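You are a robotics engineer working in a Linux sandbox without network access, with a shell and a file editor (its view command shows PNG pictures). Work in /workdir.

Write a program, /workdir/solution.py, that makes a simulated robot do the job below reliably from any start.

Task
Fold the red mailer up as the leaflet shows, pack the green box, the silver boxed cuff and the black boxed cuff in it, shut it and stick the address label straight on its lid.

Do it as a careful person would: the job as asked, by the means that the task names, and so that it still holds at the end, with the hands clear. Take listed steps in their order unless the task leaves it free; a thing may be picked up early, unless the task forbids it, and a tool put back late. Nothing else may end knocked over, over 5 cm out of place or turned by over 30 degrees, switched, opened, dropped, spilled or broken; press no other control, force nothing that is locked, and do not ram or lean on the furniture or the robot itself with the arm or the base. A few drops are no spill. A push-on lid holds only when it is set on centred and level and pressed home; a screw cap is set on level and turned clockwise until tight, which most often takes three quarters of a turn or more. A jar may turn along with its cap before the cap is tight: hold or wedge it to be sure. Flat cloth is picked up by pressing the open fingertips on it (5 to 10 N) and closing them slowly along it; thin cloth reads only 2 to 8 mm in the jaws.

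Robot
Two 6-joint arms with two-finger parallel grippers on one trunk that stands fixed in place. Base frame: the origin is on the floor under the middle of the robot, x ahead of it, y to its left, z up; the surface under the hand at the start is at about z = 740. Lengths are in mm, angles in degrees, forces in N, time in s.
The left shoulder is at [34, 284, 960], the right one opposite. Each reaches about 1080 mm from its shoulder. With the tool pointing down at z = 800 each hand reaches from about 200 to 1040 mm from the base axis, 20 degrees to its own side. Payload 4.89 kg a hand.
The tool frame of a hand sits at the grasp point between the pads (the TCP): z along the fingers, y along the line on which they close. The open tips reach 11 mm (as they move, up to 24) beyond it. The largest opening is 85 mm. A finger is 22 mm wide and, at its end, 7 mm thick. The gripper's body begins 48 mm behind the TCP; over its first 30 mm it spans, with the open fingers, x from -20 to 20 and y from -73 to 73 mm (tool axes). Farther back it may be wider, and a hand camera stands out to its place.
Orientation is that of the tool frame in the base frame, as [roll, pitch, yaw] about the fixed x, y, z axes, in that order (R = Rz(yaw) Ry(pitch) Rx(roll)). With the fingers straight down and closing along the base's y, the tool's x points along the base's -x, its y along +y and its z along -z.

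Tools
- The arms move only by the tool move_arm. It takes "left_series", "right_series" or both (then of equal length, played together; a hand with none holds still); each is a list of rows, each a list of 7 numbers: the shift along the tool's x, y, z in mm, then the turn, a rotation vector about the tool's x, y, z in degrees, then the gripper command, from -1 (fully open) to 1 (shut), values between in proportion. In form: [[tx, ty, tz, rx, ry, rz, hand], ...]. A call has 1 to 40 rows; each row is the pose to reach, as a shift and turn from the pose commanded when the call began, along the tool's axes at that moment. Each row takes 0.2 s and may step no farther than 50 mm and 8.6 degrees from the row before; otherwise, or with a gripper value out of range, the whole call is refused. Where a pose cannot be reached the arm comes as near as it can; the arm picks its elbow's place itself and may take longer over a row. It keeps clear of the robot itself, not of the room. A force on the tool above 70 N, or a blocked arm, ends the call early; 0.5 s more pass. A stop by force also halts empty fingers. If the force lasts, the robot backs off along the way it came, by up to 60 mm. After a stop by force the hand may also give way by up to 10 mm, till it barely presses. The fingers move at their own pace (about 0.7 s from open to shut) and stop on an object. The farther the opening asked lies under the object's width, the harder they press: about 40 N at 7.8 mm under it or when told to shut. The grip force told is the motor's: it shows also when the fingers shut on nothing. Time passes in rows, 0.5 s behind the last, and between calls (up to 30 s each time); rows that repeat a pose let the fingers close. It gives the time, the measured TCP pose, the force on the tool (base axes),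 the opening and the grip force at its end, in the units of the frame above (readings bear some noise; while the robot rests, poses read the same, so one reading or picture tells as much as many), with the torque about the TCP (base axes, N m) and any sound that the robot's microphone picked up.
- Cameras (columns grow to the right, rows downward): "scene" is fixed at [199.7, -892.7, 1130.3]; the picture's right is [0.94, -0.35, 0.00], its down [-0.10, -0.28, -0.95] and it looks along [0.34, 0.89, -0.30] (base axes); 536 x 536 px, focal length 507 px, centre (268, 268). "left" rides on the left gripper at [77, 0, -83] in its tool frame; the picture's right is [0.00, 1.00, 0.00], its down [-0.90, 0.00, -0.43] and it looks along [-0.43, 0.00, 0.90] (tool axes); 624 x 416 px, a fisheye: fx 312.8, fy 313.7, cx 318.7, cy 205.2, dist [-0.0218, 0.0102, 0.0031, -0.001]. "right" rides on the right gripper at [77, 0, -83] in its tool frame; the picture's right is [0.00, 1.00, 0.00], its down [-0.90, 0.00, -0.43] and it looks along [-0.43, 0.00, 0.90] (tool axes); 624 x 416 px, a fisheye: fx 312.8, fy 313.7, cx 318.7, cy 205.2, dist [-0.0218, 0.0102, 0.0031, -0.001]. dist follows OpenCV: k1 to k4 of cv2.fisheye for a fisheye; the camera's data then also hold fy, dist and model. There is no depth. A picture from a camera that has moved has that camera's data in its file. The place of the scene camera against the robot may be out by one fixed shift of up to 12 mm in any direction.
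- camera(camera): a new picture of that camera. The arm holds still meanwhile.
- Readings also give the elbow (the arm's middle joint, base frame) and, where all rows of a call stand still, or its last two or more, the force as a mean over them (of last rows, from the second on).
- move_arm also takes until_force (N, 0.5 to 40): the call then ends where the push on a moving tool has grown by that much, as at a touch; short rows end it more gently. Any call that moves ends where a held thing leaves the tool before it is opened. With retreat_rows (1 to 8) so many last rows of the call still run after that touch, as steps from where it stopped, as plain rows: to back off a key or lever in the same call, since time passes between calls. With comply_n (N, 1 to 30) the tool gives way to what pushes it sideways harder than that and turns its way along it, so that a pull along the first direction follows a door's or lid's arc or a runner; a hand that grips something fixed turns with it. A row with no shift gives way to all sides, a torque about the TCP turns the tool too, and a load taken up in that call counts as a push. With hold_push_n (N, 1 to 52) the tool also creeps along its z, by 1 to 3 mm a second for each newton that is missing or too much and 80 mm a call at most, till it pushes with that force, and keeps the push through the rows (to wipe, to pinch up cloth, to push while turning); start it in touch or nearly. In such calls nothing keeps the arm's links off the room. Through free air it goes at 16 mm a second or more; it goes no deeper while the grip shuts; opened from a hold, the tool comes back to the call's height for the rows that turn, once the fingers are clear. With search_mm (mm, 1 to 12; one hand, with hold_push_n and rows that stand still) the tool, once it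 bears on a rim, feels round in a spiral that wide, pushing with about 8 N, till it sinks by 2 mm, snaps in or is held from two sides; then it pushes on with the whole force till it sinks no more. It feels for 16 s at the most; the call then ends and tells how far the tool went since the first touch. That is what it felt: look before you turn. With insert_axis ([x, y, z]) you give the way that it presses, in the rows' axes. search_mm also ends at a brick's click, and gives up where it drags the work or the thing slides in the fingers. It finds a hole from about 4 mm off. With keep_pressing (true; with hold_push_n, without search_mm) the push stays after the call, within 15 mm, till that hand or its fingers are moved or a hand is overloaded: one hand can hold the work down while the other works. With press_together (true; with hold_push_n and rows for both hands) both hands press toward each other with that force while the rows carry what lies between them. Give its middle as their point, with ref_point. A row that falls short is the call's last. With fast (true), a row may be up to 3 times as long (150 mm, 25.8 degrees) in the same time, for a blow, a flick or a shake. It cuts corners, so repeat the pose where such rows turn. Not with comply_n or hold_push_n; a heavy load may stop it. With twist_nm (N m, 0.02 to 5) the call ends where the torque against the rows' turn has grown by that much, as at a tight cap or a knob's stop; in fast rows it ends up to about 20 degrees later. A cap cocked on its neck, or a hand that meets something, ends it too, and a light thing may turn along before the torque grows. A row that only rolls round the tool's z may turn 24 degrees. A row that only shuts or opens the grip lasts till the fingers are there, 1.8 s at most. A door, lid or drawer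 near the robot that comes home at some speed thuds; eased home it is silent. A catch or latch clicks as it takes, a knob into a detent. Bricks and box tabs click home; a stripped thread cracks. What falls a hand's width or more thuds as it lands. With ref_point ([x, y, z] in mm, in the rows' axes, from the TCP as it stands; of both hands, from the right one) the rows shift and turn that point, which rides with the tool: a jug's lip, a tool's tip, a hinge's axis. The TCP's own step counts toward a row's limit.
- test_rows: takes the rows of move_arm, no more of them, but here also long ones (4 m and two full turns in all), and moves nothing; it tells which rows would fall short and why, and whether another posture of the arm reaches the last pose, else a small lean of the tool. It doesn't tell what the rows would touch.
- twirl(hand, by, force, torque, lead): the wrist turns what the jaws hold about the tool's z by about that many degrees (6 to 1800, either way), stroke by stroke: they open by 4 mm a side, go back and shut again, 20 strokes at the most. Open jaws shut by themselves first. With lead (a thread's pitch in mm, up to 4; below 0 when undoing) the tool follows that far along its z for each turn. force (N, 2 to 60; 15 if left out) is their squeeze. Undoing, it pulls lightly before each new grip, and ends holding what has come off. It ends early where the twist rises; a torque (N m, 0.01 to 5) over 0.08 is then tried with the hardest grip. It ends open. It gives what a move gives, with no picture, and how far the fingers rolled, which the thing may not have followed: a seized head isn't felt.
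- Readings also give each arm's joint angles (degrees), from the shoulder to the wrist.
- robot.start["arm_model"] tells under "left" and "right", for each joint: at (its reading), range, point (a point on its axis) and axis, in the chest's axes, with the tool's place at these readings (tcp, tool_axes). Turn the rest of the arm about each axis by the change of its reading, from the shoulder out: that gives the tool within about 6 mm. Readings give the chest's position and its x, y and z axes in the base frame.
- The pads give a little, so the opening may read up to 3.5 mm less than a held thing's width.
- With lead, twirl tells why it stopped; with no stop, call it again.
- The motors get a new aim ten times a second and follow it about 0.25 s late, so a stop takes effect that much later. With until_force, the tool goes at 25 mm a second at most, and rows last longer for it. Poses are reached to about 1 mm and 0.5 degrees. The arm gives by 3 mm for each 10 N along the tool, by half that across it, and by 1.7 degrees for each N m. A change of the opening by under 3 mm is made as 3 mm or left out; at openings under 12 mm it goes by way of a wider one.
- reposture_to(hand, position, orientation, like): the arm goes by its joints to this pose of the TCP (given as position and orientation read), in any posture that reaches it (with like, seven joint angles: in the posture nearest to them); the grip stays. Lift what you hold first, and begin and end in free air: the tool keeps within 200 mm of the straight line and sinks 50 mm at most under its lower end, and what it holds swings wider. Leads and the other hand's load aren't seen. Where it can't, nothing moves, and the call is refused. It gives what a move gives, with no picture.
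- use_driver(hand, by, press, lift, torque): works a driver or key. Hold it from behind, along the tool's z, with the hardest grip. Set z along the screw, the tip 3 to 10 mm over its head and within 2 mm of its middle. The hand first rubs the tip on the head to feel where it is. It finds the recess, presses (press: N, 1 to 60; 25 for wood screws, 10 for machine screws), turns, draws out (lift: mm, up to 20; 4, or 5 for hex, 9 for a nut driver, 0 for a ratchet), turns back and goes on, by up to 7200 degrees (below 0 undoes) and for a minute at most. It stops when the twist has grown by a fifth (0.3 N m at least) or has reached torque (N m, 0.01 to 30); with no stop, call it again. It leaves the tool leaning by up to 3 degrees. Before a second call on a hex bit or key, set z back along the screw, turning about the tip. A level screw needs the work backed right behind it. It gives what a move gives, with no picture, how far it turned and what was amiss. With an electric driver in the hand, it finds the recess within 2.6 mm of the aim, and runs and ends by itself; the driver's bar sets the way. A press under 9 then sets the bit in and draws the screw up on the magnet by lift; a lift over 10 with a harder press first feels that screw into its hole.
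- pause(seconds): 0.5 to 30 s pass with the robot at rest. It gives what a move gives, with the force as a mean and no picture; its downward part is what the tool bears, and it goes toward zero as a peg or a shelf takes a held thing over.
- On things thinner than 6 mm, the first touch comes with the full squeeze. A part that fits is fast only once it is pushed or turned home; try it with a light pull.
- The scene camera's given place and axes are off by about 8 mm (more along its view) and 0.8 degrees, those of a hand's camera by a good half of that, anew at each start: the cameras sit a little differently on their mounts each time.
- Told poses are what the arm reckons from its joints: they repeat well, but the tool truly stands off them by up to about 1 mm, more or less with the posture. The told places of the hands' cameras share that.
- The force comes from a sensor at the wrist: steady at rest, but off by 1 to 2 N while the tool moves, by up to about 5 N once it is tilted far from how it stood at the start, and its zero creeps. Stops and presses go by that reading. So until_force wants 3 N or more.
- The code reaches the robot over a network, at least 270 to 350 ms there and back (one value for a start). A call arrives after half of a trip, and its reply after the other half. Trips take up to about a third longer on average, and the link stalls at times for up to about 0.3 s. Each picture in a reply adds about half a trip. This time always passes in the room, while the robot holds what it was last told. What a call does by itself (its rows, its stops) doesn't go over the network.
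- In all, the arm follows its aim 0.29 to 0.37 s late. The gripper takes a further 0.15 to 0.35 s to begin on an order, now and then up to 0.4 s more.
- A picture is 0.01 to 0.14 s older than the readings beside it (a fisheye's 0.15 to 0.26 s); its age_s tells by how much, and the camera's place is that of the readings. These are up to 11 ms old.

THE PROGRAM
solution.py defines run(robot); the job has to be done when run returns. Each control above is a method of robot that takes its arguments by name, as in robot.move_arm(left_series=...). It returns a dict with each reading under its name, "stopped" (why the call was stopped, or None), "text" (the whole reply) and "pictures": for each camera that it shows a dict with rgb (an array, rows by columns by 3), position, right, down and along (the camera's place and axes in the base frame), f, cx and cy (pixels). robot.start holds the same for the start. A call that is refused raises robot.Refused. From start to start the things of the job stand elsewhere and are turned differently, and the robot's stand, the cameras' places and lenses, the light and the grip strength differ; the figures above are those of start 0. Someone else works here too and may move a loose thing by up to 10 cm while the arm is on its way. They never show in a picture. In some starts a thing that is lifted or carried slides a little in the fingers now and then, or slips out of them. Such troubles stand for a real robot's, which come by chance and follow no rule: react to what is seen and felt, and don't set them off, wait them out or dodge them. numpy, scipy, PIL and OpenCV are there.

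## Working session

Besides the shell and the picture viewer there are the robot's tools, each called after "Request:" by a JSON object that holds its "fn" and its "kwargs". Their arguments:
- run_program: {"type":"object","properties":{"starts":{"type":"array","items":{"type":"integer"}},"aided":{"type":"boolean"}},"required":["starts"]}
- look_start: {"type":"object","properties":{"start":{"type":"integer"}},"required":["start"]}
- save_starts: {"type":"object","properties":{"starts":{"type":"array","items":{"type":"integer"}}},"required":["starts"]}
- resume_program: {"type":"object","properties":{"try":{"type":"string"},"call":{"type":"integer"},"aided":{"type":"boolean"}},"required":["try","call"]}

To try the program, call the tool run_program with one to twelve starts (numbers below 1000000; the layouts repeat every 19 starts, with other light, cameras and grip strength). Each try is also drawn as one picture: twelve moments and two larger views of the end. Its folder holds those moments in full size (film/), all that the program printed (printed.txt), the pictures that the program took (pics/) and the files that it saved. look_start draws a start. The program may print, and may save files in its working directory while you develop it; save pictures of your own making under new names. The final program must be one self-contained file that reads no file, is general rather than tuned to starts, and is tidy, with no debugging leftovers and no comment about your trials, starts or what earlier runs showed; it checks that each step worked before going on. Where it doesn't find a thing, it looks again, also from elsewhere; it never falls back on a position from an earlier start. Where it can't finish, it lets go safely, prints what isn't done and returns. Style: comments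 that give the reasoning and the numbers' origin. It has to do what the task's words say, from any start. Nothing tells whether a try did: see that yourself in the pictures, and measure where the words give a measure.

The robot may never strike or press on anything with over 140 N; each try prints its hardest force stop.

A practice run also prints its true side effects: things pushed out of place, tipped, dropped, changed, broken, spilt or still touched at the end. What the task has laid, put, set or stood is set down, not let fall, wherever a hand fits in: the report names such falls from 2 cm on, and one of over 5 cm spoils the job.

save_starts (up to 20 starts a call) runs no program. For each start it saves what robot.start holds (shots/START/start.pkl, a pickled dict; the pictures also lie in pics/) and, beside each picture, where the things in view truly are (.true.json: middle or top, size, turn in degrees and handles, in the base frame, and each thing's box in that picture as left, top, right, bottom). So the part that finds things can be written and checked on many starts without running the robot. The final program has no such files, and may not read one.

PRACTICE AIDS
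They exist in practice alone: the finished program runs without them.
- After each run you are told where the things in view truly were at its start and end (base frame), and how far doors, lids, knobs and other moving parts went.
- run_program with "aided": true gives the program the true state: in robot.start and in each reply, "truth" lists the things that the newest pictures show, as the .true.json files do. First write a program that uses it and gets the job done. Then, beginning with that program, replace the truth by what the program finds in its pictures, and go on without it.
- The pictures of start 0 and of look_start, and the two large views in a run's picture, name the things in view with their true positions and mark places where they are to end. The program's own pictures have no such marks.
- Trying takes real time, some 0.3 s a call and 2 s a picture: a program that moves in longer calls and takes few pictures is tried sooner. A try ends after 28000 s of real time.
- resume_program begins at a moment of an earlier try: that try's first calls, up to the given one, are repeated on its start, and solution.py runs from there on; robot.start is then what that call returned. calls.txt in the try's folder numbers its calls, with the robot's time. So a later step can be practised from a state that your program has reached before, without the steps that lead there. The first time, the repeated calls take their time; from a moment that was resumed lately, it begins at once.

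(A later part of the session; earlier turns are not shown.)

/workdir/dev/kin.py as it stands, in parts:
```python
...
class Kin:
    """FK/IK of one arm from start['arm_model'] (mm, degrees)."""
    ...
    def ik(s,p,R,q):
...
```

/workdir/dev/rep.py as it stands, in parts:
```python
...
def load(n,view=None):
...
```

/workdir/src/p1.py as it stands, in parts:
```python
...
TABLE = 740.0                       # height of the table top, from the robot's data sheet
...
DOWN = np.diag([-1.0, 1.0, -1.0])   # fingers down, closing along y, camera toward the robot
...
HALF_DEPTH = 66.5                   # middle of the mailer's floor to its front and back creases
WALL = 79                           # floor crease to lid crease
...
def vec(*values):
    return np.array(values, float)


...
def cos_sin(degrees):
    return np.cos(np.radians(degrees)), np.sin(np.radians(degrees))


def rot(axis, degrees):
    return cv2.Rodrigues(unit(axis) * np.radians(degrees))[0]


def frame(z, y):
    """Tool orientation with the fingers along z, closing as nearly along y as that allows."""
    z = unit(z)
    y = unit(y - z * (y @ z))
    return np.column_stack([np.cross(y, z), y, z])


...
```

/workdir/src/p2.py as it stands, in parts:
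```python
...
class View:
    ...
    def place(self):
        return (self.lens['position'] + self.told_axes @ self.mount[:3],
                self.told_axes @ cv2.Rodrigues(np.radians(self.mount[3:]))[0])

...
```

```bash
cd /workdir; cat src/p2.py
```

```text
# ------------------------------------------------------------------------------------------ models

class Prism:
    """A convex outline with a thickness. Its sides show its colour unless they are cut card."""

    def __init__(self, outline, low, high, cut=lambda middle: False, spacing=6.0):
        a = np.array(outline, float)
        b = np.roll(a, -1, 0)
        out = (b - a)[:, ::-1] * (1, -1) / np.linalg.norm(b - a, axis=1)[:, None]
        out *= np.sign(np.sum(out * (a - a.mean(0)), 1))[:, None]
        self.normals = np.vstack([Z, -Z, np.column_stack([out, np.zeros(len(a))])])
        self.offsets = np.r_[high, -low, np.sum(out * a, 1)]
        self.coloured = np.array([True, True] + [not cut(m) for m in (a + b) / 2])
        edges = [(vec(*p, z), vec(*q, z)) for p, q in zip(a, b) for z in (low, high)]
        edges += [(vec(*p, low), vec(*p, high)) for p in a]
        # Evenly spaced points on the edges, and the edge's direction at each.
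        spread = [(p + (q - p) * (k + 0.5) / n, unit(q - p)) for p, q in edges
                  for n in [int(np.linalg.norm(q - p) / spacing)] for k in range(n)]
        self.points, self.along = map(np.array, zip(*spread))
        # A coarse grid of points within, for the wide search.
        grid = np.stack(np.meshgrid(*[np.arange(u + 2 * spacing, v, 4 * spacing)
                                      for u, v in zip(a.min(0), a.max(0))]), -1).reshape(-1, 2)
        grid = grid[(grid @ out.T < self.offsets[2:]).all(1)]
        self.within = np.column_stack([grid, np.full(len(grid), (low + high) / 2)])

    def hit(self, origin, rays):
        """Distance at which each ray enters (inf for a miss), and whether it meets colour there."""
        closing = self.normals @ rays.T
        t = (self.offsets - self.normals @ origin)[:, None] / np.where(closing == 0, 1e-9, closing)
        entry = np.where(closing < 0, t, -np.inf)
        near, far = entry.max(0), np.where(closing >= 0, t, np.inf).min(0)
        return np.where((near < far) & (near > 0), near, np.inf), self.coloured[entry.argmax(0)]


def rectangle(x0, x1, y0, y1):
    return [(x0, y0), (x1, y0), (x1, y1), (x0, y1)]


def blank():
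    """The die-cut blank lying flat, as measured: name -> (parent, point on crease, axis, outline).

    A positive turn about the axis folds a panel the way the leaflet shows, 90 degrees being home.
    """
    tuck = [(275, 97), (325, 97), (336.3, 93.6), (343.6, 86), (346.4, 75)]
    panels = {
        'floor': (None, None, None, rectangle(-66.5, 66.5, -113, 113)),
        'front': ('floor', (-66.5, 0), Y, rectangle(-146, -66.5, -110, 110)),
        'back': ('floor', (66.5, 0), -Y, rectangle(66.5, 145.5, -110, 110)),
        'lid': ('back', (145.5, 0), -Y, rectangle(145.5, 275, -102, 102)),
        'tuck': ('lid', (275, 0), -Y, tuck + [(x, -y) for x, y in tuck[::-1]]),
    }
    ear = [(70.5, 110), (143, 110), (141.3, 146.5), (127.5, 172), (70.5, 172)]
    wing = [(148, 102), (267.7, 102), (243, 171), (201.5, 171), (174.5, 151.4), (157.6, 132), (151, 119)]
    for side, name in HAND.items():
        for part, parent, crease, outline in (
                ('front ear', 'front', 110, [(-x, y) for x, y in ear]),
                ('back ear', 'back', 110, ear),
                ('wing', 'lid', 102, wing),
                ('outer', 'floor', 113, rectangle(-67.5, 67.5, 113, 192)),
                ('rim', f'{name} outer', 192, rectangle(-63, 63, 192, 199)),
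                ('inner', f'{name} rim', 199, [(-63, 199), (63, 199), (60.7, 276), (-60.7, 276)])):
            panels[f'{name} {part}'] = (parent, (0, side * crease), side * X,
                                        [(x, side * y) for x, y in outline])
    return panels


class Model:
    """A thing that stands on the table. Its state is x, y, yaw and then the angles of its creases."""

    def __init__(self, colour, prisms, black_hides=True):
        """black_hides: an edge against black is taken for a gripper's and not for the thing's own."""
        self.colour, self.prisms, self.black_hides = colour, prisms, black_hides

    def places(self, state):
        """Rotation and offset of each prism in the base frame."""
        return [(rot(Z, state[2]), vec(*state[:2], TABLE))] * len(self.prisms)


class Mailer(Model):
    def __init__(self, colour):
        self.panels = blank()
        self.creases = list(self.panels)[1:]
        prisms = []
        for name, (_, _, _, outline) in self.panels.items():
            folds = [(vec(*point), axis) for other, (parent, point, axis, _) in self.panels.items()
                     if parent and name in (other, parent)]
            prisms.append(Prism(outline, -1.5, 1.5, lambda middle: all(
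                abs((middle - point) @ axis[1::-1]) > 0.1 for point, axis in folds)))
        super().__init__(colour, prisms)

    def places(self, state):
        at = {'floor': (rot(Z, state[2]), vec(*state[:2], TABLE + 1.5))}
        for name, angle in zip(self.creases, state[3:]):
            parent, point, axis, _ = self.panels[name]
            (R, offset), turn, point = at[parent], rot(axis, angle), vec(*point, 0)
            at[name] = R @ turn, offset + R @ (point - turn @ point)
        return list(at.values())


# Colour tests. Each is positive on its colour and negative elsewhere, whatever the brightness.
# Red against green is 0.35 or more on the card and under 0.15 on the wood and on cut edges.

WOOD_TINT = vec(1.2, 1, 0.73)       # the table's mean colour in neutral light


def contrast(rgb, a, b):
    return (rgb[..., a] - rgb[..., b]) / (rgb[..., a] + rgb[..., b] + 20)


def red(rgb):
    return contrast(rgb, 0, 1) - 0.26


def green(rgb):
    """Glare can bleach the box to as much red as green; wood always has more red."""
    return np.minimum(contrast(rgb, 1, 0) + 0.015, contrast(rgb, 1, 2) - 0.03)


def white(rgb):
    return np.minimum((rgb.min(-1) - 150) / 255, 0.12 - np.abs(contrast(rgb, 0, 2)))


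def wood(rgb):
    return np.minimum(0.14 - np.abs(contrast(rgb, 0, 2) - 0.28), 0.2 - contrast(rgb, 0, 1))


def black(rgb):
    """The grippers: dark and without colour."""
    return np.minimum((95 - rgb.max(-1)) / 255, 0.12 - np.maximum(abs(contrast(rgb, 0, 1)), abs(contrast(rgb, 0, 2))))


def block(length, width, low, high):
    return Prism(rectangle(-length / 2, length / 2, -width / 2, width / 2), low, high, spacing=3.0)


MAILER = Mailer(red)
GREEN_BOX = Model(green, [block(*GREEN[:2], 0, GREEN[2])])
# In the red light of the tray only the box's top looks green. The floor raises it by 3 mm.
GREEN_TOP = Model(green, [block(*GREEN[:2], GREEN[2] + 1, GREEN[2] + 3)])


def sheet(height):
    """The label lying level at this height."""
    return Model(white, [block(LABEL, LABEL, height - 0.2, height)], False)


# ------------------------------------------------------------------------------------------ vision

class View:
    """A picture and its camera. mount is the camera's error: a shift and a turn in its own axes.

    arms are points along the robot's arms as they stood then.
    """

    def __init__(self, name, picture, mount, arms):
        self.name, self.lens, self.mount, self.arms = name, picture, mount, arms
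        self.rgb = np.asarray(picture['rgb'], np.float32)
        self.focal = vec(picture['f'], picture.get('fy') or picture['f'])
        self.centre = vec(picture['cx'], picture['cy'])
        self.dist = picture['dist'] if picture.get('model') == 'fisheye' else None
        self.told_axes = np.column_stack([picture[k] for k in ('right', 'down', 'along')])

    def place(self):
        return (self.lens['position'] + self.told_axes @ self.mount[:3],
                self.told_axes @ cv2.Rodrigues(np.radians(self.mount[3:]))[0])

    def stretch(self, angle):
        return 1 + sum(k * angle ** (2 * n + 2) for n, k in enumerate(self.dist))

    def project(self, points):
        origin, axes = self.place()
        p = (points - origin) @ axes
        if self.dist is None:
            return self.centre + self.focal * p[..., :2] / np.maximum(p[..., 2:], 1)
        off_axis = np.linalg.norm(p[..., :2], axis=-1, keepdims=True) + 1e-9
        angle = np.minimum(np.arctan2(off_axis, p[..., 2:]), 1.5)
        return self.centre + self.focal * p[..., :2] / off_axis * angle * self.stretch(angle)

    def rays(self, pixels):
        q = (pixels - self.centre) / self.focal
        depth = np.ones_like(q[..., :1])
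        if self.dist is not None:
            angle = radius = np.linalg.norm(q, axis=-1, keepdims=True) + 1e-9
            for _ in range(4):
                angle = radius / self.stretch(angle)
            q, depth = q / radius * np.sin(angle), np.cos(angle)
        return np.concatenate([q, depth], -1) @ self.place()[1].T

    def on_level(self, pixels, height):
        """Where the rays through these pixels are at that height over the table."""
        origin, rays = self.place()[0], self.rays(pixels)
        return origin + rays * (TABLE + height - origin[2]) / np.minimum(rays[..., 2:], -1e-6)

    def shows(self, pixels):
        """The fisheye's corners are blind from 1.06 focal lengths out."""
        inside = ((pixels > 3) & (pixels < vec(*self.rgb.shape[1::-1]) - 4)).all(-1)
        return inside & (np.linalg.norm((pixels - self.centre) / self.focal, axis=-1) < 1.03)

    def clear(self, points):
        """Whether the line of sight to each point passes the arms, whose joints are 120 mm thick."""
        lines, arms = points - self.lens['position'], self.arms - self.lens['position']
        share = np.clip(lines @ arms.T / np.sum(lines ** 2, 1, keepdims=True), 0, 1)
        return (np.linalg.norm(share[..., None] * lines[:, None] - arms, axis=2) > 60).all(1)

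    def sample(self, pixels, image=None):
        """Values at a two-dimensional array of pixel positions; zero outside the picture."""
        return cv2.remap(self.rgb if image is None else image, pixels.astype(np.float32), None,
                         cv2.INTER_LINEAR)


class Outline:
    """The points at which a model's colour should end in a view, and where it is seen to end."""

    def __init__(self, model, state, view, reach):
        self.model, self.view = model, view
        self.part = np.concatenate([np.full(len(p.points), k) for k, p in enumerate(model.prisms)])
        self.points = np.vstack([p.points for p in model.prisms])
        places = model.places(state)
        world = self.world(places)
        along = np.vstack([p.along @ R.T for p, (R, _) in zip(model.prisms, places)])
        self.pixels = view.project(world)
        step = view.project(world + along) - self.pixels
        self.normal = step[:, ::-1] * (1, -1) / (np.linalg.norm(step, axis=1, keepdims=True) + 1e-9)
        self.keep(view.shows(self.pixels) & view.clear(world) & (np.linalg.norm(step, axis=1) > 0.15))
        self.keep(self.borders(places))
        self.measure(reach)

    def world(self, places):
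        R, offset = map(np.array, zip(*places))
        return np.einsum('nij,nj->ni', R[self.part], self.points) + offset[self.part]

    def keep(self, which):
        self.part, self.points = self.part[which], self.points[which]
        self.pixels, self.normal = self.pixels[which], self.normal[which]

    def across(self, offsets):
        return self.pixels[:, None] + self.normal[:, None] * np.asarray(offsets)[:, None]

    def borders(self, places):
        """Cast rays beside each point: it counts if its own colour lies on one side only."""
        rays = self.view.rays(self.across((-2.5, -0.4, 0.4, 2.0))).reshape(-1, 3)
        origin = self.view.place()[0]
        hits = [p.hit(R.T @ (origin - offset), rays @ R) for p, (R, offset) in zip(self.model.prisms, places)]
        depth, coloured = map(np.array, zip(*hits))
        first = depth.argmin(0)
        lit = (coloured & np.isfinite(depth))[first, np.arange(len(rays))].reshape(-1, 4)
        own = first.reshape(-1, 4) == self.part[:, None]
        outward = (lit == (True, True, False, False)).all(1) & own[:, 1]
        inward = (lit == (False, False, True, True)).all(1) & own[:, 2]
        self.normal[inward] *= -1
        return outward | inward

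    def measure(self, reach):
        """miss: pixels from each point outward to the colour's end (nan if none within reach)."""
        offsets = np.arange(-reach - 2.5, reach + 2.6, 0.5)
        self.miss, self.hidden = np.zeros(0), np.zeros(0, bool)
        if not len(self.pixels):
            return
        rgb = self.view.sample(self.across(offsets))
        lit = self.model.colour(rgb) > 0
        ends = lit[:, 4:-6] & lit[:, 2:-8] & ~lit[:, 5:-5] & ~lit[:, 6:-4]
        at = np.where(ends, np.abs(offsets[4:-6] + 0.25), np.inf).argmin(1) + 4
        near = rgb[np.arange(len(at))[:, None], at[:, None] + np.arange(-4, 6)]
        # Blur mixes the two colours; the share of the inner one places the edge within a pixel.
        change = near[:, 0] - near[:, -1]
        share = np.einsum('nkc,nc->nk', near - near[:, -1:], change) / (np.sum(change ** 2, 1)[:, None] + 1)
        miss = offsets[at - 4] - 0.25 + 0.5 * np.clip(share, 0, 1).sum(1)
        middle = len(offsets) // 2
        self.hidden = (black(rgb[:, middle - 4:middle + 5:4]) > 0).any(1)
        true = ends.any(1)
        if self.model.black_hides:
            true &= (black(near[:, -1]) < 0) & ~self.hidden
        else:
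            self.hidden &= ~true
        self.miss = np.where(true, miss, np.nan)

    def shift(self, places):
        """How far outward the points lie if the model (or the camera) is placed otherwise."""
        return np.sum((self.view.project(self.world(places)) - self.pixels) * self.normal, 1)


def fit(model, state, doubt, views, reaches=(12, 8, 5, 3, 2, 2), mounts=()):
    """Pull a model onto the colour's edges. doubt is the standard deviation of each state value.

    mounts lists (mount, doubt) for cameras whose errors are to be found along with it, in place.
    """
    state = np.array(state, float)
    unknowns = [(values, k, d[k]) for values, d in [(state, doubt), *mounts] for k in np.flatnonzero(d)]
    start = np.array([values[k] for values, k, _ in unknowns])
    prior = np.array([d for _, _, d in unknowns]) ** -2.0
    for reach in reaches:
        outlines = [Outline(model, state, view, reach) for view in views]
        miss = np.concatenate([o.miss for o in outlines])
        columns = []
        for values, k, _ in unknowns:
            values[k] += 0.01
            places = model.places(state)
            columns.append(np.concatenate([o.shift(places) for o in outlines]) / 0.01)
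            values[k] -= 0.01
        seen = np.isfinite(miss)
        slopes, miss = np.array(columns).T[seen], miss[seen]
        pull = prior * (start - [values[k] for values, k, _ in unknowns])
        step = np.zeros(len(unknowns))
        for _ in range(3):
            # Neighbouring points share their errors, so each counts as if it were good to 2 pixels.
            weighted = slopes.T / (1 + ((miss - slopes @ step) / (0.35 * reach)) ** 2) / 4
            step = np.linalg.solve(weighted @ slopes + np.diag(prior), weighted @ miss + pull)
        for (values, k, _), change in zip(unknowns, step):
            values[k] += change
    return state


def support(model, state, views, reach=2):
    """For each prism, the number of its outline points that are confirmed and that are in sight."""
    found, sight = np.zeros((2, len(model.prisms)))
    for view in views:
        outline = Outline(model, state, view, reach)
        np.add.at(found, outline.part, np.isfinite(outline.miss))
        np.add.at(sight, outline.part, ~outline.hidden)
    return found, sight


def search(model, state, views, span, turn):
    """Slide and turn the model over a coarse grid to where most of it lies on its colour."""
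    steps = np.arange(-span, span + 1, span / 12)
    shifts = np.stack(np.meshgrid(steps, steps, 0), -1).reshape(-1, 1, 3)
    best = -np.inf, state
    # Other colours count against a place; a gripper, which may hide the thing, counts for nothing.
    votes = [np.where(model.colour(v.rgb) > 0, 1, np.where(black(v.rgb) > 0, 0, -1)).astype(np.float32)
             for v in views]
    for yaw in state[2] + np.arange(-turn, turn + 1, 5):
        turned = np.r_[state[:2], yaw, state[3:]]
        points = shifts + np.vstack([p.within @ R.T + offset
                                     for p, (R, offset) in zip(model.prisms, model.places(turned))])
        score = sum(v.sample(v.project(points), vote).sum(1) for v, vote in zip(views, votes))
        if score.max() > best[0]:
            turned[:2] += shifts[score.argmax(), 0, :2]
            best = score.max(), turned
    return best[1]
```

```bash
cd /workdir; ls dev; cat src/dbg.py | head -110; cat dev/build.py; cat /tmp/c.py
```

```text
agr.py
avg.py
base0.py
build.py
cam.py
cuf.py
cuf2.py
cufset.py
data.py
dr.py
ed.py
edges.py
g111.py
g2.py
g3.py
grn.py
grn2.py
job.py
job_old.py
job_v1.py
kin.py
lab.py
lab2.py
lib.py
lid1.py
lid2.py
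ov.py
rep.py
res.py
shine.py
sim.py
sumlog.py
tile.py
tint.py
tint2.py
tint3.py
tint4.py
tint5.py
top.py
trk.py
vt.py


# ============================================================ development only
import json, traceback, time as _time, inspect as _inspect
np.set_printoptions(precision=1, suppress=True, linewidth=200)
def note(*a):
    with open('log.txt', 'a') as f: print(*a, file=f)

class Proxy:
    def __init__(s, r): s.r = r; s.start = r.start; s.Refused = r.Refused; s.last = r.start; s.T = {}; s.n = 0
    def where(s):
        names = [f.function for f in _inspect.stack(0)[2:]]
        return '/'.join(n for n in names[::-1] if n not in ('_run_module_as_main', '_run_code', 'run', '<module>', 'wrapped', 'move', 'play', 'make_sure', '<listcomp>', '<genexpr>', 'view', 'main', '_run'))[-70:]
    def move_arm(s, **kw):
        r = s.last = s.r.move_arm(**kw); s.n += 1
        opts = {k: v for k, v in kw.items() if not k.endswith('series') and k != 'insert_axis'}
        for h in ('left', 'right'):
            if h + '_series' in kw:
                note(f"  t={r['time_s']:.1f} {s.where()} {h[0]} n={len(kw[h+'_series'])} p={vec(*r[h+'_position'])} F={vec(*r[h+'_force'])} gap={r[h+'_finger_gap']:.1f} {opts or ''} {(r['stopped'] or '')[:60]} {'CLICK' if 'click' in r['text'] else ''} {'THUD' if 'thud' in r['text'] else ''}")
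        return r
    def test_rows(s, **kw):
        r = s.r.test_rows(**kw); s.n += 1
        if 'every row is in reach' not in r['text']: note('   test', s.where(), r['text'][:160].replace('\n', ' '))
        return r
    def camera(s, camera):
        r = s.r.camera(camera=camera); T = r.get('truth', []); s.n += 1
        for t in T: s.T[t['name'].replace('red mailer ', '') + (str(t['centre']) if 'cuff' in t['name'] else '')] = t
        with open('truth.jsonl', 'a') as f:
            print(json.dumps(dict(tag=s.where(), cam=camera, truth=T, **{k: v for k, v in s.last.items() if k.startswith(('left_', 'right_', 'time'))})), file=f)
        return r

def _ab(n): return ''.join(w[0] for w in n.split())

def dump(job, tag):
    st = dict(tag=tag, time=job.reply['time_s'], n=job.robot.n, place=None if job.place is None else list(map(float, job.place)), angles={k: float(v) for k, v in job.angles.items()},
              mounts={k: v.tolist() for k, v in job.mounts.items()}, gains={k: v.tolist() for k, v in job.gains.items()},
              things=[(t.name, None if t.place is None else list(map(float, t.place)), float(t.shine)) for t in [job.green] + job.cuffs])
    with open('state.jsonl', 'a') as f: print(json.dumps(st), file=f)

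def restore(job, st):
    job.place = None if st['place'] is None else vec(*st['place']); job.angles.update(st['angles'])
    for k, v in st['mounts'].items(): job.mounts[k][:] = v
    job.gains = {k: np.array(v, np.float32) for k, v in st['gains'].items()}
    for t, (n, p, sh) in zip([job.green] + job.cuffs, st['things']): t.name, t.place, t.shine = n, None if p is None else vec(*p), sh

def _wrap(cls, name, before=None, after=None):
    f = getattr(cls, name)
    def wrapped(self, *a, **k):
        if before: before(self, name, a)
        try: r = f(self, *a, **k)
        except Trouble as e:
            note(f'!! {name}{a if name != "make_sure" else ""}: {e}')
            raise
        if after: after(self, name, a, r)
        return r
    wrapped.__name__ = name
    setattr(cls, name, wrapped)

def _step(job, name, a):
    tag = name + ' ' + ' '.join(getattr(x, 'name', str(x)) for x in a if not callable(x))
    note(f"== {tag} t={job.reply['time_s']:.1f} call={job.robot.n}"); dump(job, tag)

def _looked(job, name, a, r):
    T = dict(job.robot.T); m = T.get('red mailer'); job.robot.T.clear()
    err = m and job.place - vec(*m['centre'][:2], m['yaw'] + 90)
    note(f"LOOK t={job.reply['time_s']:.1f} place={job.place} err={err} tilt={m and m['tilt']} agree={job._agree:.2f} seen:", ' '.join(f"{_ab(c)}={job.angles[c]:.0f}" for c in a), '| true:',
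         ' '.join(f"{_ab(n)}={t['now']:.0f}" for n, t in sorted(T.items()) if 'now' in t and abs(t['now']) > .5))

def _found(job, name, a, r):
    t = a[0]; best = None
    for n, k in job.robot.T.items():
        if 'cuff' in n or 'green' in n:
            c = k.get('centre') or k.get('top'); d = t.place[:2] - c[:2]
            if best is None or np.linalg.norm(d) < np.linalg.norm(best[1]): best = n, d, (t.place[2] - k.get('yaw', 0) + 90) % 180 - 90
    note(f"FIND t={job.reply['time_s']:.1f} {t.name} {t.place} shine={t.shine:.2f} ->", best and f'{best[0][:10]} err={best[1]} {best[2]:.1f}'); job.robot.T.clear()

def _label(job, name, a, r):
    k = [t for n, t in job.robot.T.items() if 'label' in n and 'feeder' not in n]
    note(f"LABEL t={job.reply['time_s']:.1f} {name} {r} true", [(t['name'], t.get('centre') or t.get('top'), t.get('yaw')) for t in k])

_agreement = Eyes.agreement
def _ag(state, views):
    Eyes._agree = _agreement(state, views)
    return Eyes._agree
Eyes.agreement = staticmethod(_ag); Eyes._agree = 0
for _n in ('survey',): _wrap(Eyes, _n, _step, _looked)
_wrap(Eyes, 'look', None, _looked); _wrap(Eyes, 'find', None, _found); _wrap(Eyes, 'find_label', None, _label); _wrap(Labeller, 'label_on_lid', None, _label)
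for _c, _ns in ((Folder, 'fold_tray raise_back push_back raise_front fold_ears straighten_walls fold_side latch'), (Packer, 'clear_table pack put_in bring'),
                (Shutter, 'shut fold_wing fold_tuck shut_lid'), (Labeller, 'label peel lay_label press_label')):
    for _n in _ns.split(): _wrap(_c, _n, _step)
def show(job, tag='', cams=('scene',), only=None):
    job.robot.T.clear()
    for c in cams: job.robot.camera(c)
    T = job.robot.T; m = T.get('red mailer')
    print(tag, job.reply['time_s'], '|', m and (m['centre'], m['yaw'] + 90, m['tilt']), ' '.join(f"{_ab(n)}={t['now']:.0f}" for n, t in sorted(T.items()) if 'now' in t and abs(t['now']) > .5 and (not only or _ab(n) in only)),
          '| F', job.force('left'), job.force('right'), f"gap {job.gap('left'):.1f} {job.gap('right'):.1f}")
_run = run
RESUME = None
def run(robot):
    p = Proxy(robot)
    try:
        if RESUME:
            p.start = {'arm_model': RESUME[2], **p.start}; job = Labeller(p); restore(job, RESUME[0]); globals()['job'] = job; exec(RESUME[1], globals())
        else: _run(p)
    except Exception:
        print(traceback.format_exc()[-1500:])
    print('end', p.last['time_s'], 'calls', p.n)
"""build.py final | dbg | resume RUN TAG[#k] CODE"""
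import sys,glob,json,re,os
os.chdir('/workdir')
t='\n'.join(open(f'src/{n}.py').read().strip('\n')+'\n\n' for n in 'p1 p2 p2b p3 p4 p5 p6 p7'.split()).rstrip('\n')+'\n'
m=sys.argv[1]
if m!='final': t+=open('src/dbg.py').read()
if m=='resume':
    d=glob.glob(f'runs/{sys.argv[2]}*')[0]; tag,_,k=sys.argv[3].partition('#')
    S=[s for s in map(json.loads,open(d+'/state.jsonl')) if s['tag'].startswith(tag)]; s=S[int(k or 0)]
    import pickle; am=json.loads(json.dumps(pickle.load(open('shots/0/start.pkl','rb'))['arm_model'],default=lambda o:o.tolist()))
    t=t.replace('RESUME = None',f'RESUME = {(s,sys.argv[4],am)!r}')
    c=[l for l in open(d+'/calls.txt') if f" {s['time']:.1f} s" in l]
    print(d,s['tag'],s['time'],s['n']); print(''.join(c))
open('solution.py','w').write(t); compile(t,'solution.py','exec')
print(len(t.splitlines()),'lines')
job.place=vec(499.7,-169.7,-0.2)
job.aim['left']=(*job.aim['left'][:2],0)
def push(wall, radius=62):
    c, s = cos_sin(wall)
    R = lean(-np.interp(wall, (120, 170), (42, 25)), np.interp(wall, (90, 150), (0, 15)), -90)
    return job.tip((-HALF_DEPTH - radius * c - 1.5 * s, 60, 1.5 + radius * s - 1.5 * c), R, 0, (0, 7))
def rep(w):
    r=job.reply; print(w,'L',job.force('left'),'R',job.force('right'),vec(*r['right_position']),vec(*r['left_joint angles']).round(), r['stopped'] and r['stopped'][:40])

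job.aim['left']=push(70)
try:
    job.move('left',*map(push,np.arange(71.5,161,1.5)))
except Trouble as e: print(job.reply['text'][:900])
rep(0); show(job,'',('scene','right'),('fw','rfe','lfe'))
```

```bash
cd /workdir; cat runs/109_start107/printed.txt | head -30; grep -n "" runs/109_start107/log.txt | sed -n 1,400p | grep -n -i "stop\|slide\|raise_back" | head -20; echo; cat runs/108_start102/printed.txt
```

```text
raise_back: stopped in row 18 (right hand): the force on the tool passed its limit at 72 N (the readings are from after the stop); the commanded pose is now the measured one
Stopped: the mailer does not look as it should. Not done: fold the mailer, pack it, shut it, stick the label on.
end 215.8 calls 112
28:28:  t=57.7 clear_table/bring/lower/carry r n=1 p=[ 540.6 -630.4  799.4] F=[0.6 0.6 1.5] gap=58.1 {'until_force': 4} stopped in row 1 (right hand): the force on the tool changed  
43:43:  t=89.0 clear_table/bring/lower/carry r n=1 p=[ 689.3 -629.2  800. ] F=[ 0.1  0.4 -0.2] gap=58.1 {'until_force': 4} stopped in row 1 (right hand): the force on the tool changed  
52:52:== raise_back  t=99.0 call=59
53:53:  t=103.0 fold_tray/raise_back l n=6 p=[618.4 266.9 964.1] F=[ 0.  -0.8 -0.5] gap=0.0    
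54:54:  t=103.0 fold_tray/raise_back r n=6 p=[716.8  15.8 953.1] F=[-0.2  0.3  0.2] gap=77.9    
55:55:  t=104.8 fold_tray/raise_back/hold l n=4 p=[677.3 186.7 884. ] F=[-0.3 -0.6  0.9] gap=0.0    
57:57:  t=108.1 fold_tray/raise_back/hold l n=3 p=[677.8 186.8 779.9] F=[-0.2 -0.6  0.3] gap=0.0    
58:58:  t=109.9 fold_tray/raise_back/hold l n=1 p=[677.7 186.8 767. ] F=[-0.5 -1.   2.2] gap=0.0 {'until_force': 5} stopped in row 1 (left hand): the force on the tool changed   
59:59:  t=112.1 fold_tray/raise_back/hold/press l n=6 p=[677.7 186.7 766.3] F=[-4.8 -0.3 19.1] gap=0.0 {'hold_push_n': 20, 'keep_pressing': True}   
61:61:  t=115.3 fold_tray/raise_back/lift_edge r n=3 p=[736.1  35.  875.7] F=[ 0.  -0.3  0.7] gap=77.9    
62:62:  t=116.9 fold_tray/raise_back/lift_edge r n=3 p=[737.9  35.4 764.3] F=[-0.4  0.4  0.4] gap=77.9    
63:63:  t=118.6 fold_tray/raise_back/lift_edge r n=1 p=[738.2  35.  756. ] F=[0.7 0.9 0.8] gap=77.9 {'until_force': 3} stopped in row 1 (right hand): the force on the tool changed  
64:64:  t=120.0 fold_tray/raise_back/lift_edge r n=2 p=[736.1  41.1 756.8] F=[0.4 0.3 0.2] gap=77.9    
65:65:  t=121.2 fold_tray/raise_back/lift_edge r n=1 p=[736.1  41.8 756. ] F=[ 0.2  0.3 -0.1] gap=77.9    
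66:66:  t=122.4 fold_tray/raise_back/lift_edge r n=1 p=[735.6  42.  756.2] F=[ 2.2 -1.4 -0.2] gap=78.5    
67:67:  t=123.6 fold_tray/raise_back/lift_edge r n=1 p=[735.7  42.3 756.2] F=[ 3.  -5.3  0.1] gap=78.9    
68:68:  t=125.2 fold_tray/raise_back/lift_edge r n=3 p=[728.9  60.4 803.1] F=[ 2.2 -5.5  3.2] gap=78.9    
69:69:  t=127.6 fold_tray/raise_back/lift_edge r n=7 p=[742.7  25.  782.7] F=[-0.3  1.2 -0.5] gap=77.9    
70:70:  t=129.0 fold_tray/raise_back/rise l n=2 p=[677.7 187.1 798. ] F=[-0.1 -0.9  0.3] gap=0.0    
71:71:  t=131.4 fold_tray/raise_back/hold l n=7 p=[419.   86.7 822.8] F=[-1.  -0.8  0.9] gap=0.0    

raise_back: the right hand missed the card
Stopped: the right hand cannot reach its goal. Not done: fold the mailer, pack it, shut it, stick the label on.
```

```bash
cd /workdir; sed -n 71,110p runs/109_start107/log.txt | cut -c1-230; cat dev/kin.py | head -60; cat dev/ed.py
```

```text
  t=131.4 fold_tray/raise_back/hold l n=7 p=[419.   86.7 822.8] F=[-1.  -0.8  0.9] gap=0.0    
  t=132.8 fold_tray/raise_back/hold l n=2 p=[419.3  86.6 780.6] F=[-0.7 -0.7  0.9] gap=0.0    
  t=134.6 fold_tray/raise_back/hold l n=1 p=[419.7  86.9 769.2] F=[-0.1 -1.2  1.1] gap=0.0 {'until_force': 5} stopped in row 1 (left hand): the force on the tool changed   
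  t=136.8 fold_tray/raise_back/hold/press l n=6 p=[419.5  86.9 768.7] F=[-3.6  3.3 31.4] gap=0.0 {'hold_push_n': 30, 'keep_pressing': True}   
LOOK t=136.8 place=[477.2  82.8  21.5] err=[ 2.2 -0.2 -0.5] tilt=0 agree=0.76 seen:  | true: rlw=17
  t=141.5 fold_tray/raise_back r n=10 p=[716.3  56.5 779.5] F=[ 3.9 -1.7  1.4] gap=50.7    
  t=143.8 fold_tray/raise_back/pinch r n=2 p=[713.6  60.2 779.6] F=[-4.9  4.2  2.8] gap=3.1    
  t=145.1 fold_tray/raise_back/rise l n=2 p=[419.1  86.1 797.9] F=[-0.5 -1.  -0.4] gap=0.0    
  t=147.2 fold_tray/raise_back l n=5 p=[414.9 187.2 964.4] F=[ 0.2 -0.4 -0.5] gap=0.0    
LOOK t=147.2 place=[479.7  83.4  21.6] err=[ 1.7  0.4 -0.4] tilt=0 agree=0.83 seen:  | true: rlw=77
  t=153.2 fold_tray/raise_back/slide r n=18 p=[ 680.7 -232.6  773.2] F=[ 0.2  1.5 -0.5] gap=2.7  stopped in row 18 (right hand): the force on the tool passed  
!! raise_back(): stopped in row 18 (right hand): the force on the tool passed its limit at 72 N (the readings are from after the stop); the commanded pose is now the measured one
  t=155.0 fold_tray/withdraw l n=4 p=[ 416.2  188.  1024.2] F=[-1.2 -0.5  0.2] gap=0.0    
  t=156.3 fold_tray/withdraw/rise l n=2 p=[ 416.4  187.8 1065. ] F=[-0.8 -0.4  0.3] gap=0.0    
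  t=157.8 fold_tray/withdraw r n=2 p=[ 682.  -228.7  773.3] F=[ 0.2  0.2 -0.5] gap=22.8    
  t=159.8 fold_tray/withdraw r n=5 p=[ 710.1 -246.2  824. ] F=[ 0.2  0.7 -0.6] gap=22.8    
  t=162.1 fold_tray/withdraw/rise r n=7 p=[ 710.  -246.9 1065.5] F=[ 0.2  1.1 -1.2] gap=22.8    
  t=165.1 fold_tray/inspect/hover l n=10 p=[398.1 239.1 965. ] F=[-0.8 -1.   0.4] gap=0.0    
  t=165.1 fold_tray/inspect/hover r n=10 p=[525.9 -86.1 965.1] F=[0.6 0.4 0.4] gap=0.0    
!! look('back', 'lid', 'right wing'): the mailer does not look as it should
  t=185.3 fold_tray/inspect l n=4 p=[ 339.5  275.5 1076.9] F=[-0.9 -0.2 -0.9] gap=85.3    
  t=185.3 fold_tray/inspect r n=4 p=[ 508.5 -152.8 1077.5] F=[-0.1  0.3 -0.1] gap=85.3    
!! look('front', 'back', 'lid', 'right wing'): the mailer does not look as it should
!! fold_tray(): the mailer does not look as it should
  t=210.8 withdraw l n=2 p=[ 340.6  275.7 1077.5] F=[-0.8 -0.7  0.3] gap=85.3    
  t=212.6 withdraw l n=4 p=[ 340.3  275.8 1137. ] F=[ 0.  -1.  -0.4] gap=85.3    
  t=214.0 withdraw r n=2 p=[ 508.9 -152.7 1078. ] F=[0.3 0.4 0.4] gap=85.3    
  t=215.8 withdraw r n=4 p=[ 509.8 -153.3 1138.2] F=[ 0.6  0.3 -0.2] gap=85.3    
import numpy as np
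from scipy.spatial.transform import Rotation as Rot
class Kin:
    """FK/IK of one arm from start['arm_model'] (mm, degrees)."""
    def __init__(s,start,h):
        m=start['arm_model'][h]; k=[0,1,3,4,5,6]
        C=np.array(start['chest axes']).T; c=np.array(start['chest position'])
        s.at=np.array(m['at'])[k]; s.range=np.array(m['range'])[k]
        s.pt=np.array(m['point'])[k]@C.T+c; s.ax=np.array(m['axis'])[k]@C.T; s.ax/=np.linalg.norm(s.ax,axis=1)[:,None]
        s.tcp=C@m['tcp']+c; s.R=C@np.array(m['tool_axes']).T
    def fk(s,q):
        R=np.eye(3); t=np.zeros(3); P=[]; A=[]
        Rs=Rot.from_rotvec(s.ax*np.radians(q-s.at)[:,None]).as_matrix()
        for p,a,Ri in zip(s.pt,s.ax,Rs):
            P.append(R@p+t); A.append(R@a); t=t+R@(p-Ri@p); R=R@Ri
        return R@s.tcp+t,R@s.R,np.array(P),np.array(A)
    def ik(s,p,R,q):
        q=np.array(q,float)
        for _ in range(40):
            p0,R0,P,A=s.fk(q); e=np.r_[p-p0,200*Rot.from_matrix(R@R0.T).as_rotvec()]
            if np.abs(e).max()<.05: break
            J=np.vstack([np.cross(A,p0-P).T,200*A.T])
            d=np.degrees(J.T@np.linalg.solve(J@J.T+4*np.eye(6),e)); d*=min(1,15/np.abs(d).max())
            q=np.clip(q+d,*s.range.T)
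        return q,np.abs(e).max()
    def capsules(s,q):
        p,R,P,A=s.fk(q); u=(P[1]-P[0]); u/=np.linalg.norm(u); z=R[:,2]
        C=P[5]-z*100; v=C-P[4]; v/=np.linalg.norm(v); w=P[4]-P[3]; w/=np.linalg.norm(w)
        return [(P[1],P[2]+u*131,55),(P[2]+u*131,P[2],58),(P[2],P[3],40),(P[3]-w*20,P[4],42),(P[4]-v*20,C,42),(C-z*15,C+z*75,42)]
import re
class Ed:
    def __init__(s,f): s.f=f; s.t=open(f).read()
    def sub(s,a,b):
        assert s.t.count(a)==1,(a,s.t.count(a)); s.t=s.t.replace(a,b); s.save()
    def method(s,name,text):
        m=re.search(r'    def '+name+r'\(.*?(?=\n    def |\n\S|\Z)',s.t,re.S); s.t=s.t[:m.start()]+text.strip('\n')+s.t[m.end():]; s.save()
    def save(s): open(s.f,'w').write(s.t)
```

```bash
cd /workdir; cat dev/rep.py | head -50; python - <<'E'
import json,glob
for s in range(19):
    for st in (s,s+19,s+38,s+57,s+209,s+228):
        f=glob.glob(f'shots/{st}/**/*scene*.true.json',recursive=True)
        if f:
            T=json.load(open(f[0]))
            T=T if isinstance(T,list) else T.get('things',T)
            m=[t for t in T if t['name']=='red mailer']
            if m: print(s,st,m[0]['centre'],round(m[0]['yaw']+90,1)); break
E
```

```text
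import sys,time,traceback,atexit; sys.path.insert(0,'/workdir/dev')
exec(open('/workdir/dev/lib.py').read()+open('/workdir/dev/job.py').read())
from sim import Sim
def setup(view=None,layout=0,imp=2,pre={},**kw):
    S=Sim(layout,**{'things':False,'kk':1.8,**kw}); S.m.opt.impratio=imp; S.preset(**pre); J=Job(S); J.look()
    def hook(t):
        if view is not None: S.snap(t,**view)
        c=[c for c in S.contacts() if not c[0].endswith('/floor') or 'pad' not in c[0]]
        if c: print('      ',c)
        if S.notes: top(S,4)
    J.hook=hook
    if view is not None: atexit.register(lambda:(S.film and S.sheet(),top(S)))
    return S,J

def top(S,n=6):
    print('   notes',sorted(S.notes.items(),key=lambda k:-k[1])[:n]); S.notes={}
def save(S,J,n):
    pickle.dump((S,{k:v for k,v in J.__dict__.items() if k not in('hook','r')}),open(f'/workdir/tmp/{n}.pkl','wb'))
def load(n,view=None):
    S,D=pickle.load(open(f'/workdir/tmp/{n}.pkl','rb')); S.film=[]; S.notes={}; J=Job(S); J.__dict__.update(D)
    def hook(t):
        if view is not None: S.snap(t,**view)
        c=[c for c in S.contacts() if not c[0].endswith('/floor') or 'pad' not in c[0]]
        if c: print('      ',c[:4])
        if S.notes: top(S,4)
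    J.hook=hook
    if view is not None: atexit.register(lambda:(S.film and S.sheet(),top(S)))
    return S,J
0 0 [531.0, -30.0, 741.0] 1.0
1 1 [424.0, 39.0, 741.0] 13.0
2 2 [436.0, -102.0, 741.0] 20.0
3 3 [439.0, 45.0, 741.0] -12.0
4 4 [432.0, 6.0, 741.0] 14.0
5 5 [513.0, 19.0, 741.0] 6.0
6 6 [340.0, 24.0, 741.0] -11.0
7 7 [484.0, 76.0, 741.0] 5.0
8 8 [398.0, 69.0, 741.0] -20.0
9 9 [384.0, -27.0, 741.0] -5.0
10 10 [361.0, 38.0, 741.0] 4.0
11 11 [437.0, -4.0, 741.0] -11.0
12 12 [475.0, 83.0, 741.0] 21.0
13 13 [465.0, 92.0, 741.0] -9.0
14 14 [434.0, 114.0, 741.0] -11.0
15 15 [425.0, 14.0, 741.0] 10.0
16 16 [520.0, 25.0, 741.0] 6.0
17 17 [439.0, 121.0, 741.0] 16.0
18 18 [345.0, -6.0, 741.0] -11.0
```

```bash
cd /workdir; cat > dev/reach.py <<'E'
import sys,pickle,json,glob; sys.path.insert(0,'dev')
exec(open('src/p1.py').read())
from kin import Kin
def layouts():
    for st in range(19):
        f=glob.glob(f'shots/{st}/**/*scene*.true.json',recursive=True)[0]
        T=json.load(open(f)); T=T if isinstance(T,list) else T.get('things',T)
        m=[t for t in T if t['name']=='red mailer'][0]
        yield st,vec(*m['centre'][:2],m['yaw']+90)
S=pickle.load(open('shots/0/start.pkl','rb')); K=Kin(S,'right')
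q0=np.array(S['right_joint angles'])[[0,1,3,4,5,6]]
def wing(place,wall,lid,fold,slant=35,out=0,along=68):
    (cw, sw), (cl, sl), (cf, sf) = cos_sin(wall), cos_sin(lid), cos_sin(fold)
    up_lid, normal = vec(cl, 0, sl), vec(-sl, 0, cl)
    outward = normal * sf - Y * cf
    z = -(np.array([outward, up_lid]).T @ cos_sin(slant))
    point = vec(HALF_DEPTH + WALL * cw, -102, 1.5 + WALL * sw) + along * up_lid + 39 * outward - out * z
    A=rot(Z,place[2])
    return vec(*place[:2],TABLE) + A @ point, A @ frame(z, Y * sf + normal * cf)
if __name__=='__main__':
  for st,pl in layouts():
    o=[]
    for sl in (35,15,0,-15):
        q,e=K.ik(*wing(pl,0,0,80,sl),K.ik(vec(650,-100,900),DOWN,q0)[0]); o.append(f'{sl}: el={q[2]:.0f} e={e:.0f}')
    g=vec(max(pl[0]-15,min(pl[0],380)),-175,0)
    q,e=K.ik(*wing(g,0,0,80,35),q0)
    print(st,pl,o,f'after: el={q[2]:.0f} e={e:.0f}',q.round())
E
python dev/reach.py
```

```text
0 [531. -30.   1.] ['35: el=37 e=0', '15: el=66 e=0', '0: el=82 e=0', '-15: el=93 e=0'] after: el=55 e=0 [-2. 58. 55. 77. 83. -8.]
1 [424.  39.  13.] ['35: el=47 e=0', '15: el=72 e=0', '0: el=87 e=0', '-15: el=98 e=0'] after: el=82 e=0 [-3. 44. 82. 90. 83. -8.]
2 [ 436. -102.   20.] ['35: el=54 e=0', '15: el=78 e=0', '0: el=92 e=0', '-15: el=104 e=0'] after: el=79 e=0 [-3. 46. 79. 89. 83. -8.]
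3 [439.  45. -12.] ['35: el=76 e=0', '15: el=93 e=0', '0: el=103 e=0', '-15: el=111 e=0'] after: el=78 e=0 [-3. 46. 78. 89. 83. -8.]
4 [432.   6.  14.] ['35: el=48 e=0', '15: el=73 e=0', '0: el=88 e=0', '-15: el=99 e=0'] after: el=80 e=0 [-3. 45. 80. 89. 83. -8.]
5 [513.  19.   6.] ['35: el=27 e=0', '15: el=61 e=0', '0: el=77 e=0', '-15: el=89 e=0'] after: el=60 e=0 [-2. 55. 60. 80. 83. -8.]
6 [340.  24. -11.] ['35: el=96 e=0', '15: el=110 e=0', '0: el=119 e=0', '-15: el=127 e=0'] after: el=95 e=0 [-3. 37. 95. 97. 84. -8.]
7 [484.  76.   5.] ['35: el=32 e=0', '15: el=63 e=0', '0: el=78 e=0', '-15: el=89 e=0'] after: el=68 e=0 [-2. 52. 68. 83. 83. -8.]
8 [398.  69. -20.] ['35: el=93 e=0', '15: el=106 e=0', '0: el=114 e=0', '-15: el=120 e=0'] after: el=87 e=0 [-3. 42. 87. 93. 83. -8.]
9 [384. -27.  -5.] ['35: el=84 e=0', '15: el=101 e=0', '0: el=112 e=0', '-15: el=121 e=0'] after: el=88 e=0 [-3. 41. 88. 93. 83. -8.]
10 [361.  38.   4.] ['35: el=74 e=0', '15: el=92 e=0', '0: el=104 e=0', '-15: el=113 e=0'] after: el=91 e=0 [-3. 39. 91. 95. 83. -8.]
11 [437.  -4. -11.] ['35: el=79 e=0', '15: el=96 e=0', '0: el=106 e=0', '-15: el=115 e=0'] after: el=79 e=0 [-3. 46. 79. 89. 83. -8.]
12 [475.  83.  21.] ['35: el=2 e=463', '15: el=44 e=0', '0: el=65 e=0', '-15: el=79 e=0'] after: el=70 e=0 [-2. 50. 70. 85. 83. -8.]
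13 [465.  92.  -9.] ['35: el=62 e=0', '15: el=81 e=0', '0: el=92 e=0', '-15: el=101 e=0'] after: el=72 e=0 [-2. 49. 72. 86. 83. -8.]
14 [434. 114. -11.] ['35: el=70 e=0', '15: el=87 e=0', '0: el=97 e=0', '-15: el=105 e=0'] after: el=79 e=0 [-3. 46. 79. 89. 83. -8.]
15 [425.  14.  10.] ['35: el=54 e=0', '15: el=77 e=0', '0: el=91 e=0', '-15: el=102 e=0'] after: el=81 e=0 [-3. 45. 81. 90. 83. -8.]
16 [520.  25.   6.] ['35: el=21 e=0', '15: el=58 e=0', '0: el=75 e=0', '-15: el=87 e=0'] after: el=58 e=0 [-2. 56. 58. 79. 83. -8.]
17 [439. 121.  16.] ['35: el=2 e=23', '15: el=54 e=0', '0: el=71 e=0', '-15: el=84 e=0'] after: el=78 e=0 [-3. 46. 78. 89. 83. -8.]
18 [345.  -6. -11.] ['35: el=97 e=0', '15: el=111 e=0', '0: el=121 e=0', '-15: el=129 e=0'] after: el=95 e=0 [-3. 38. 95. 96. 83. -8.]
```

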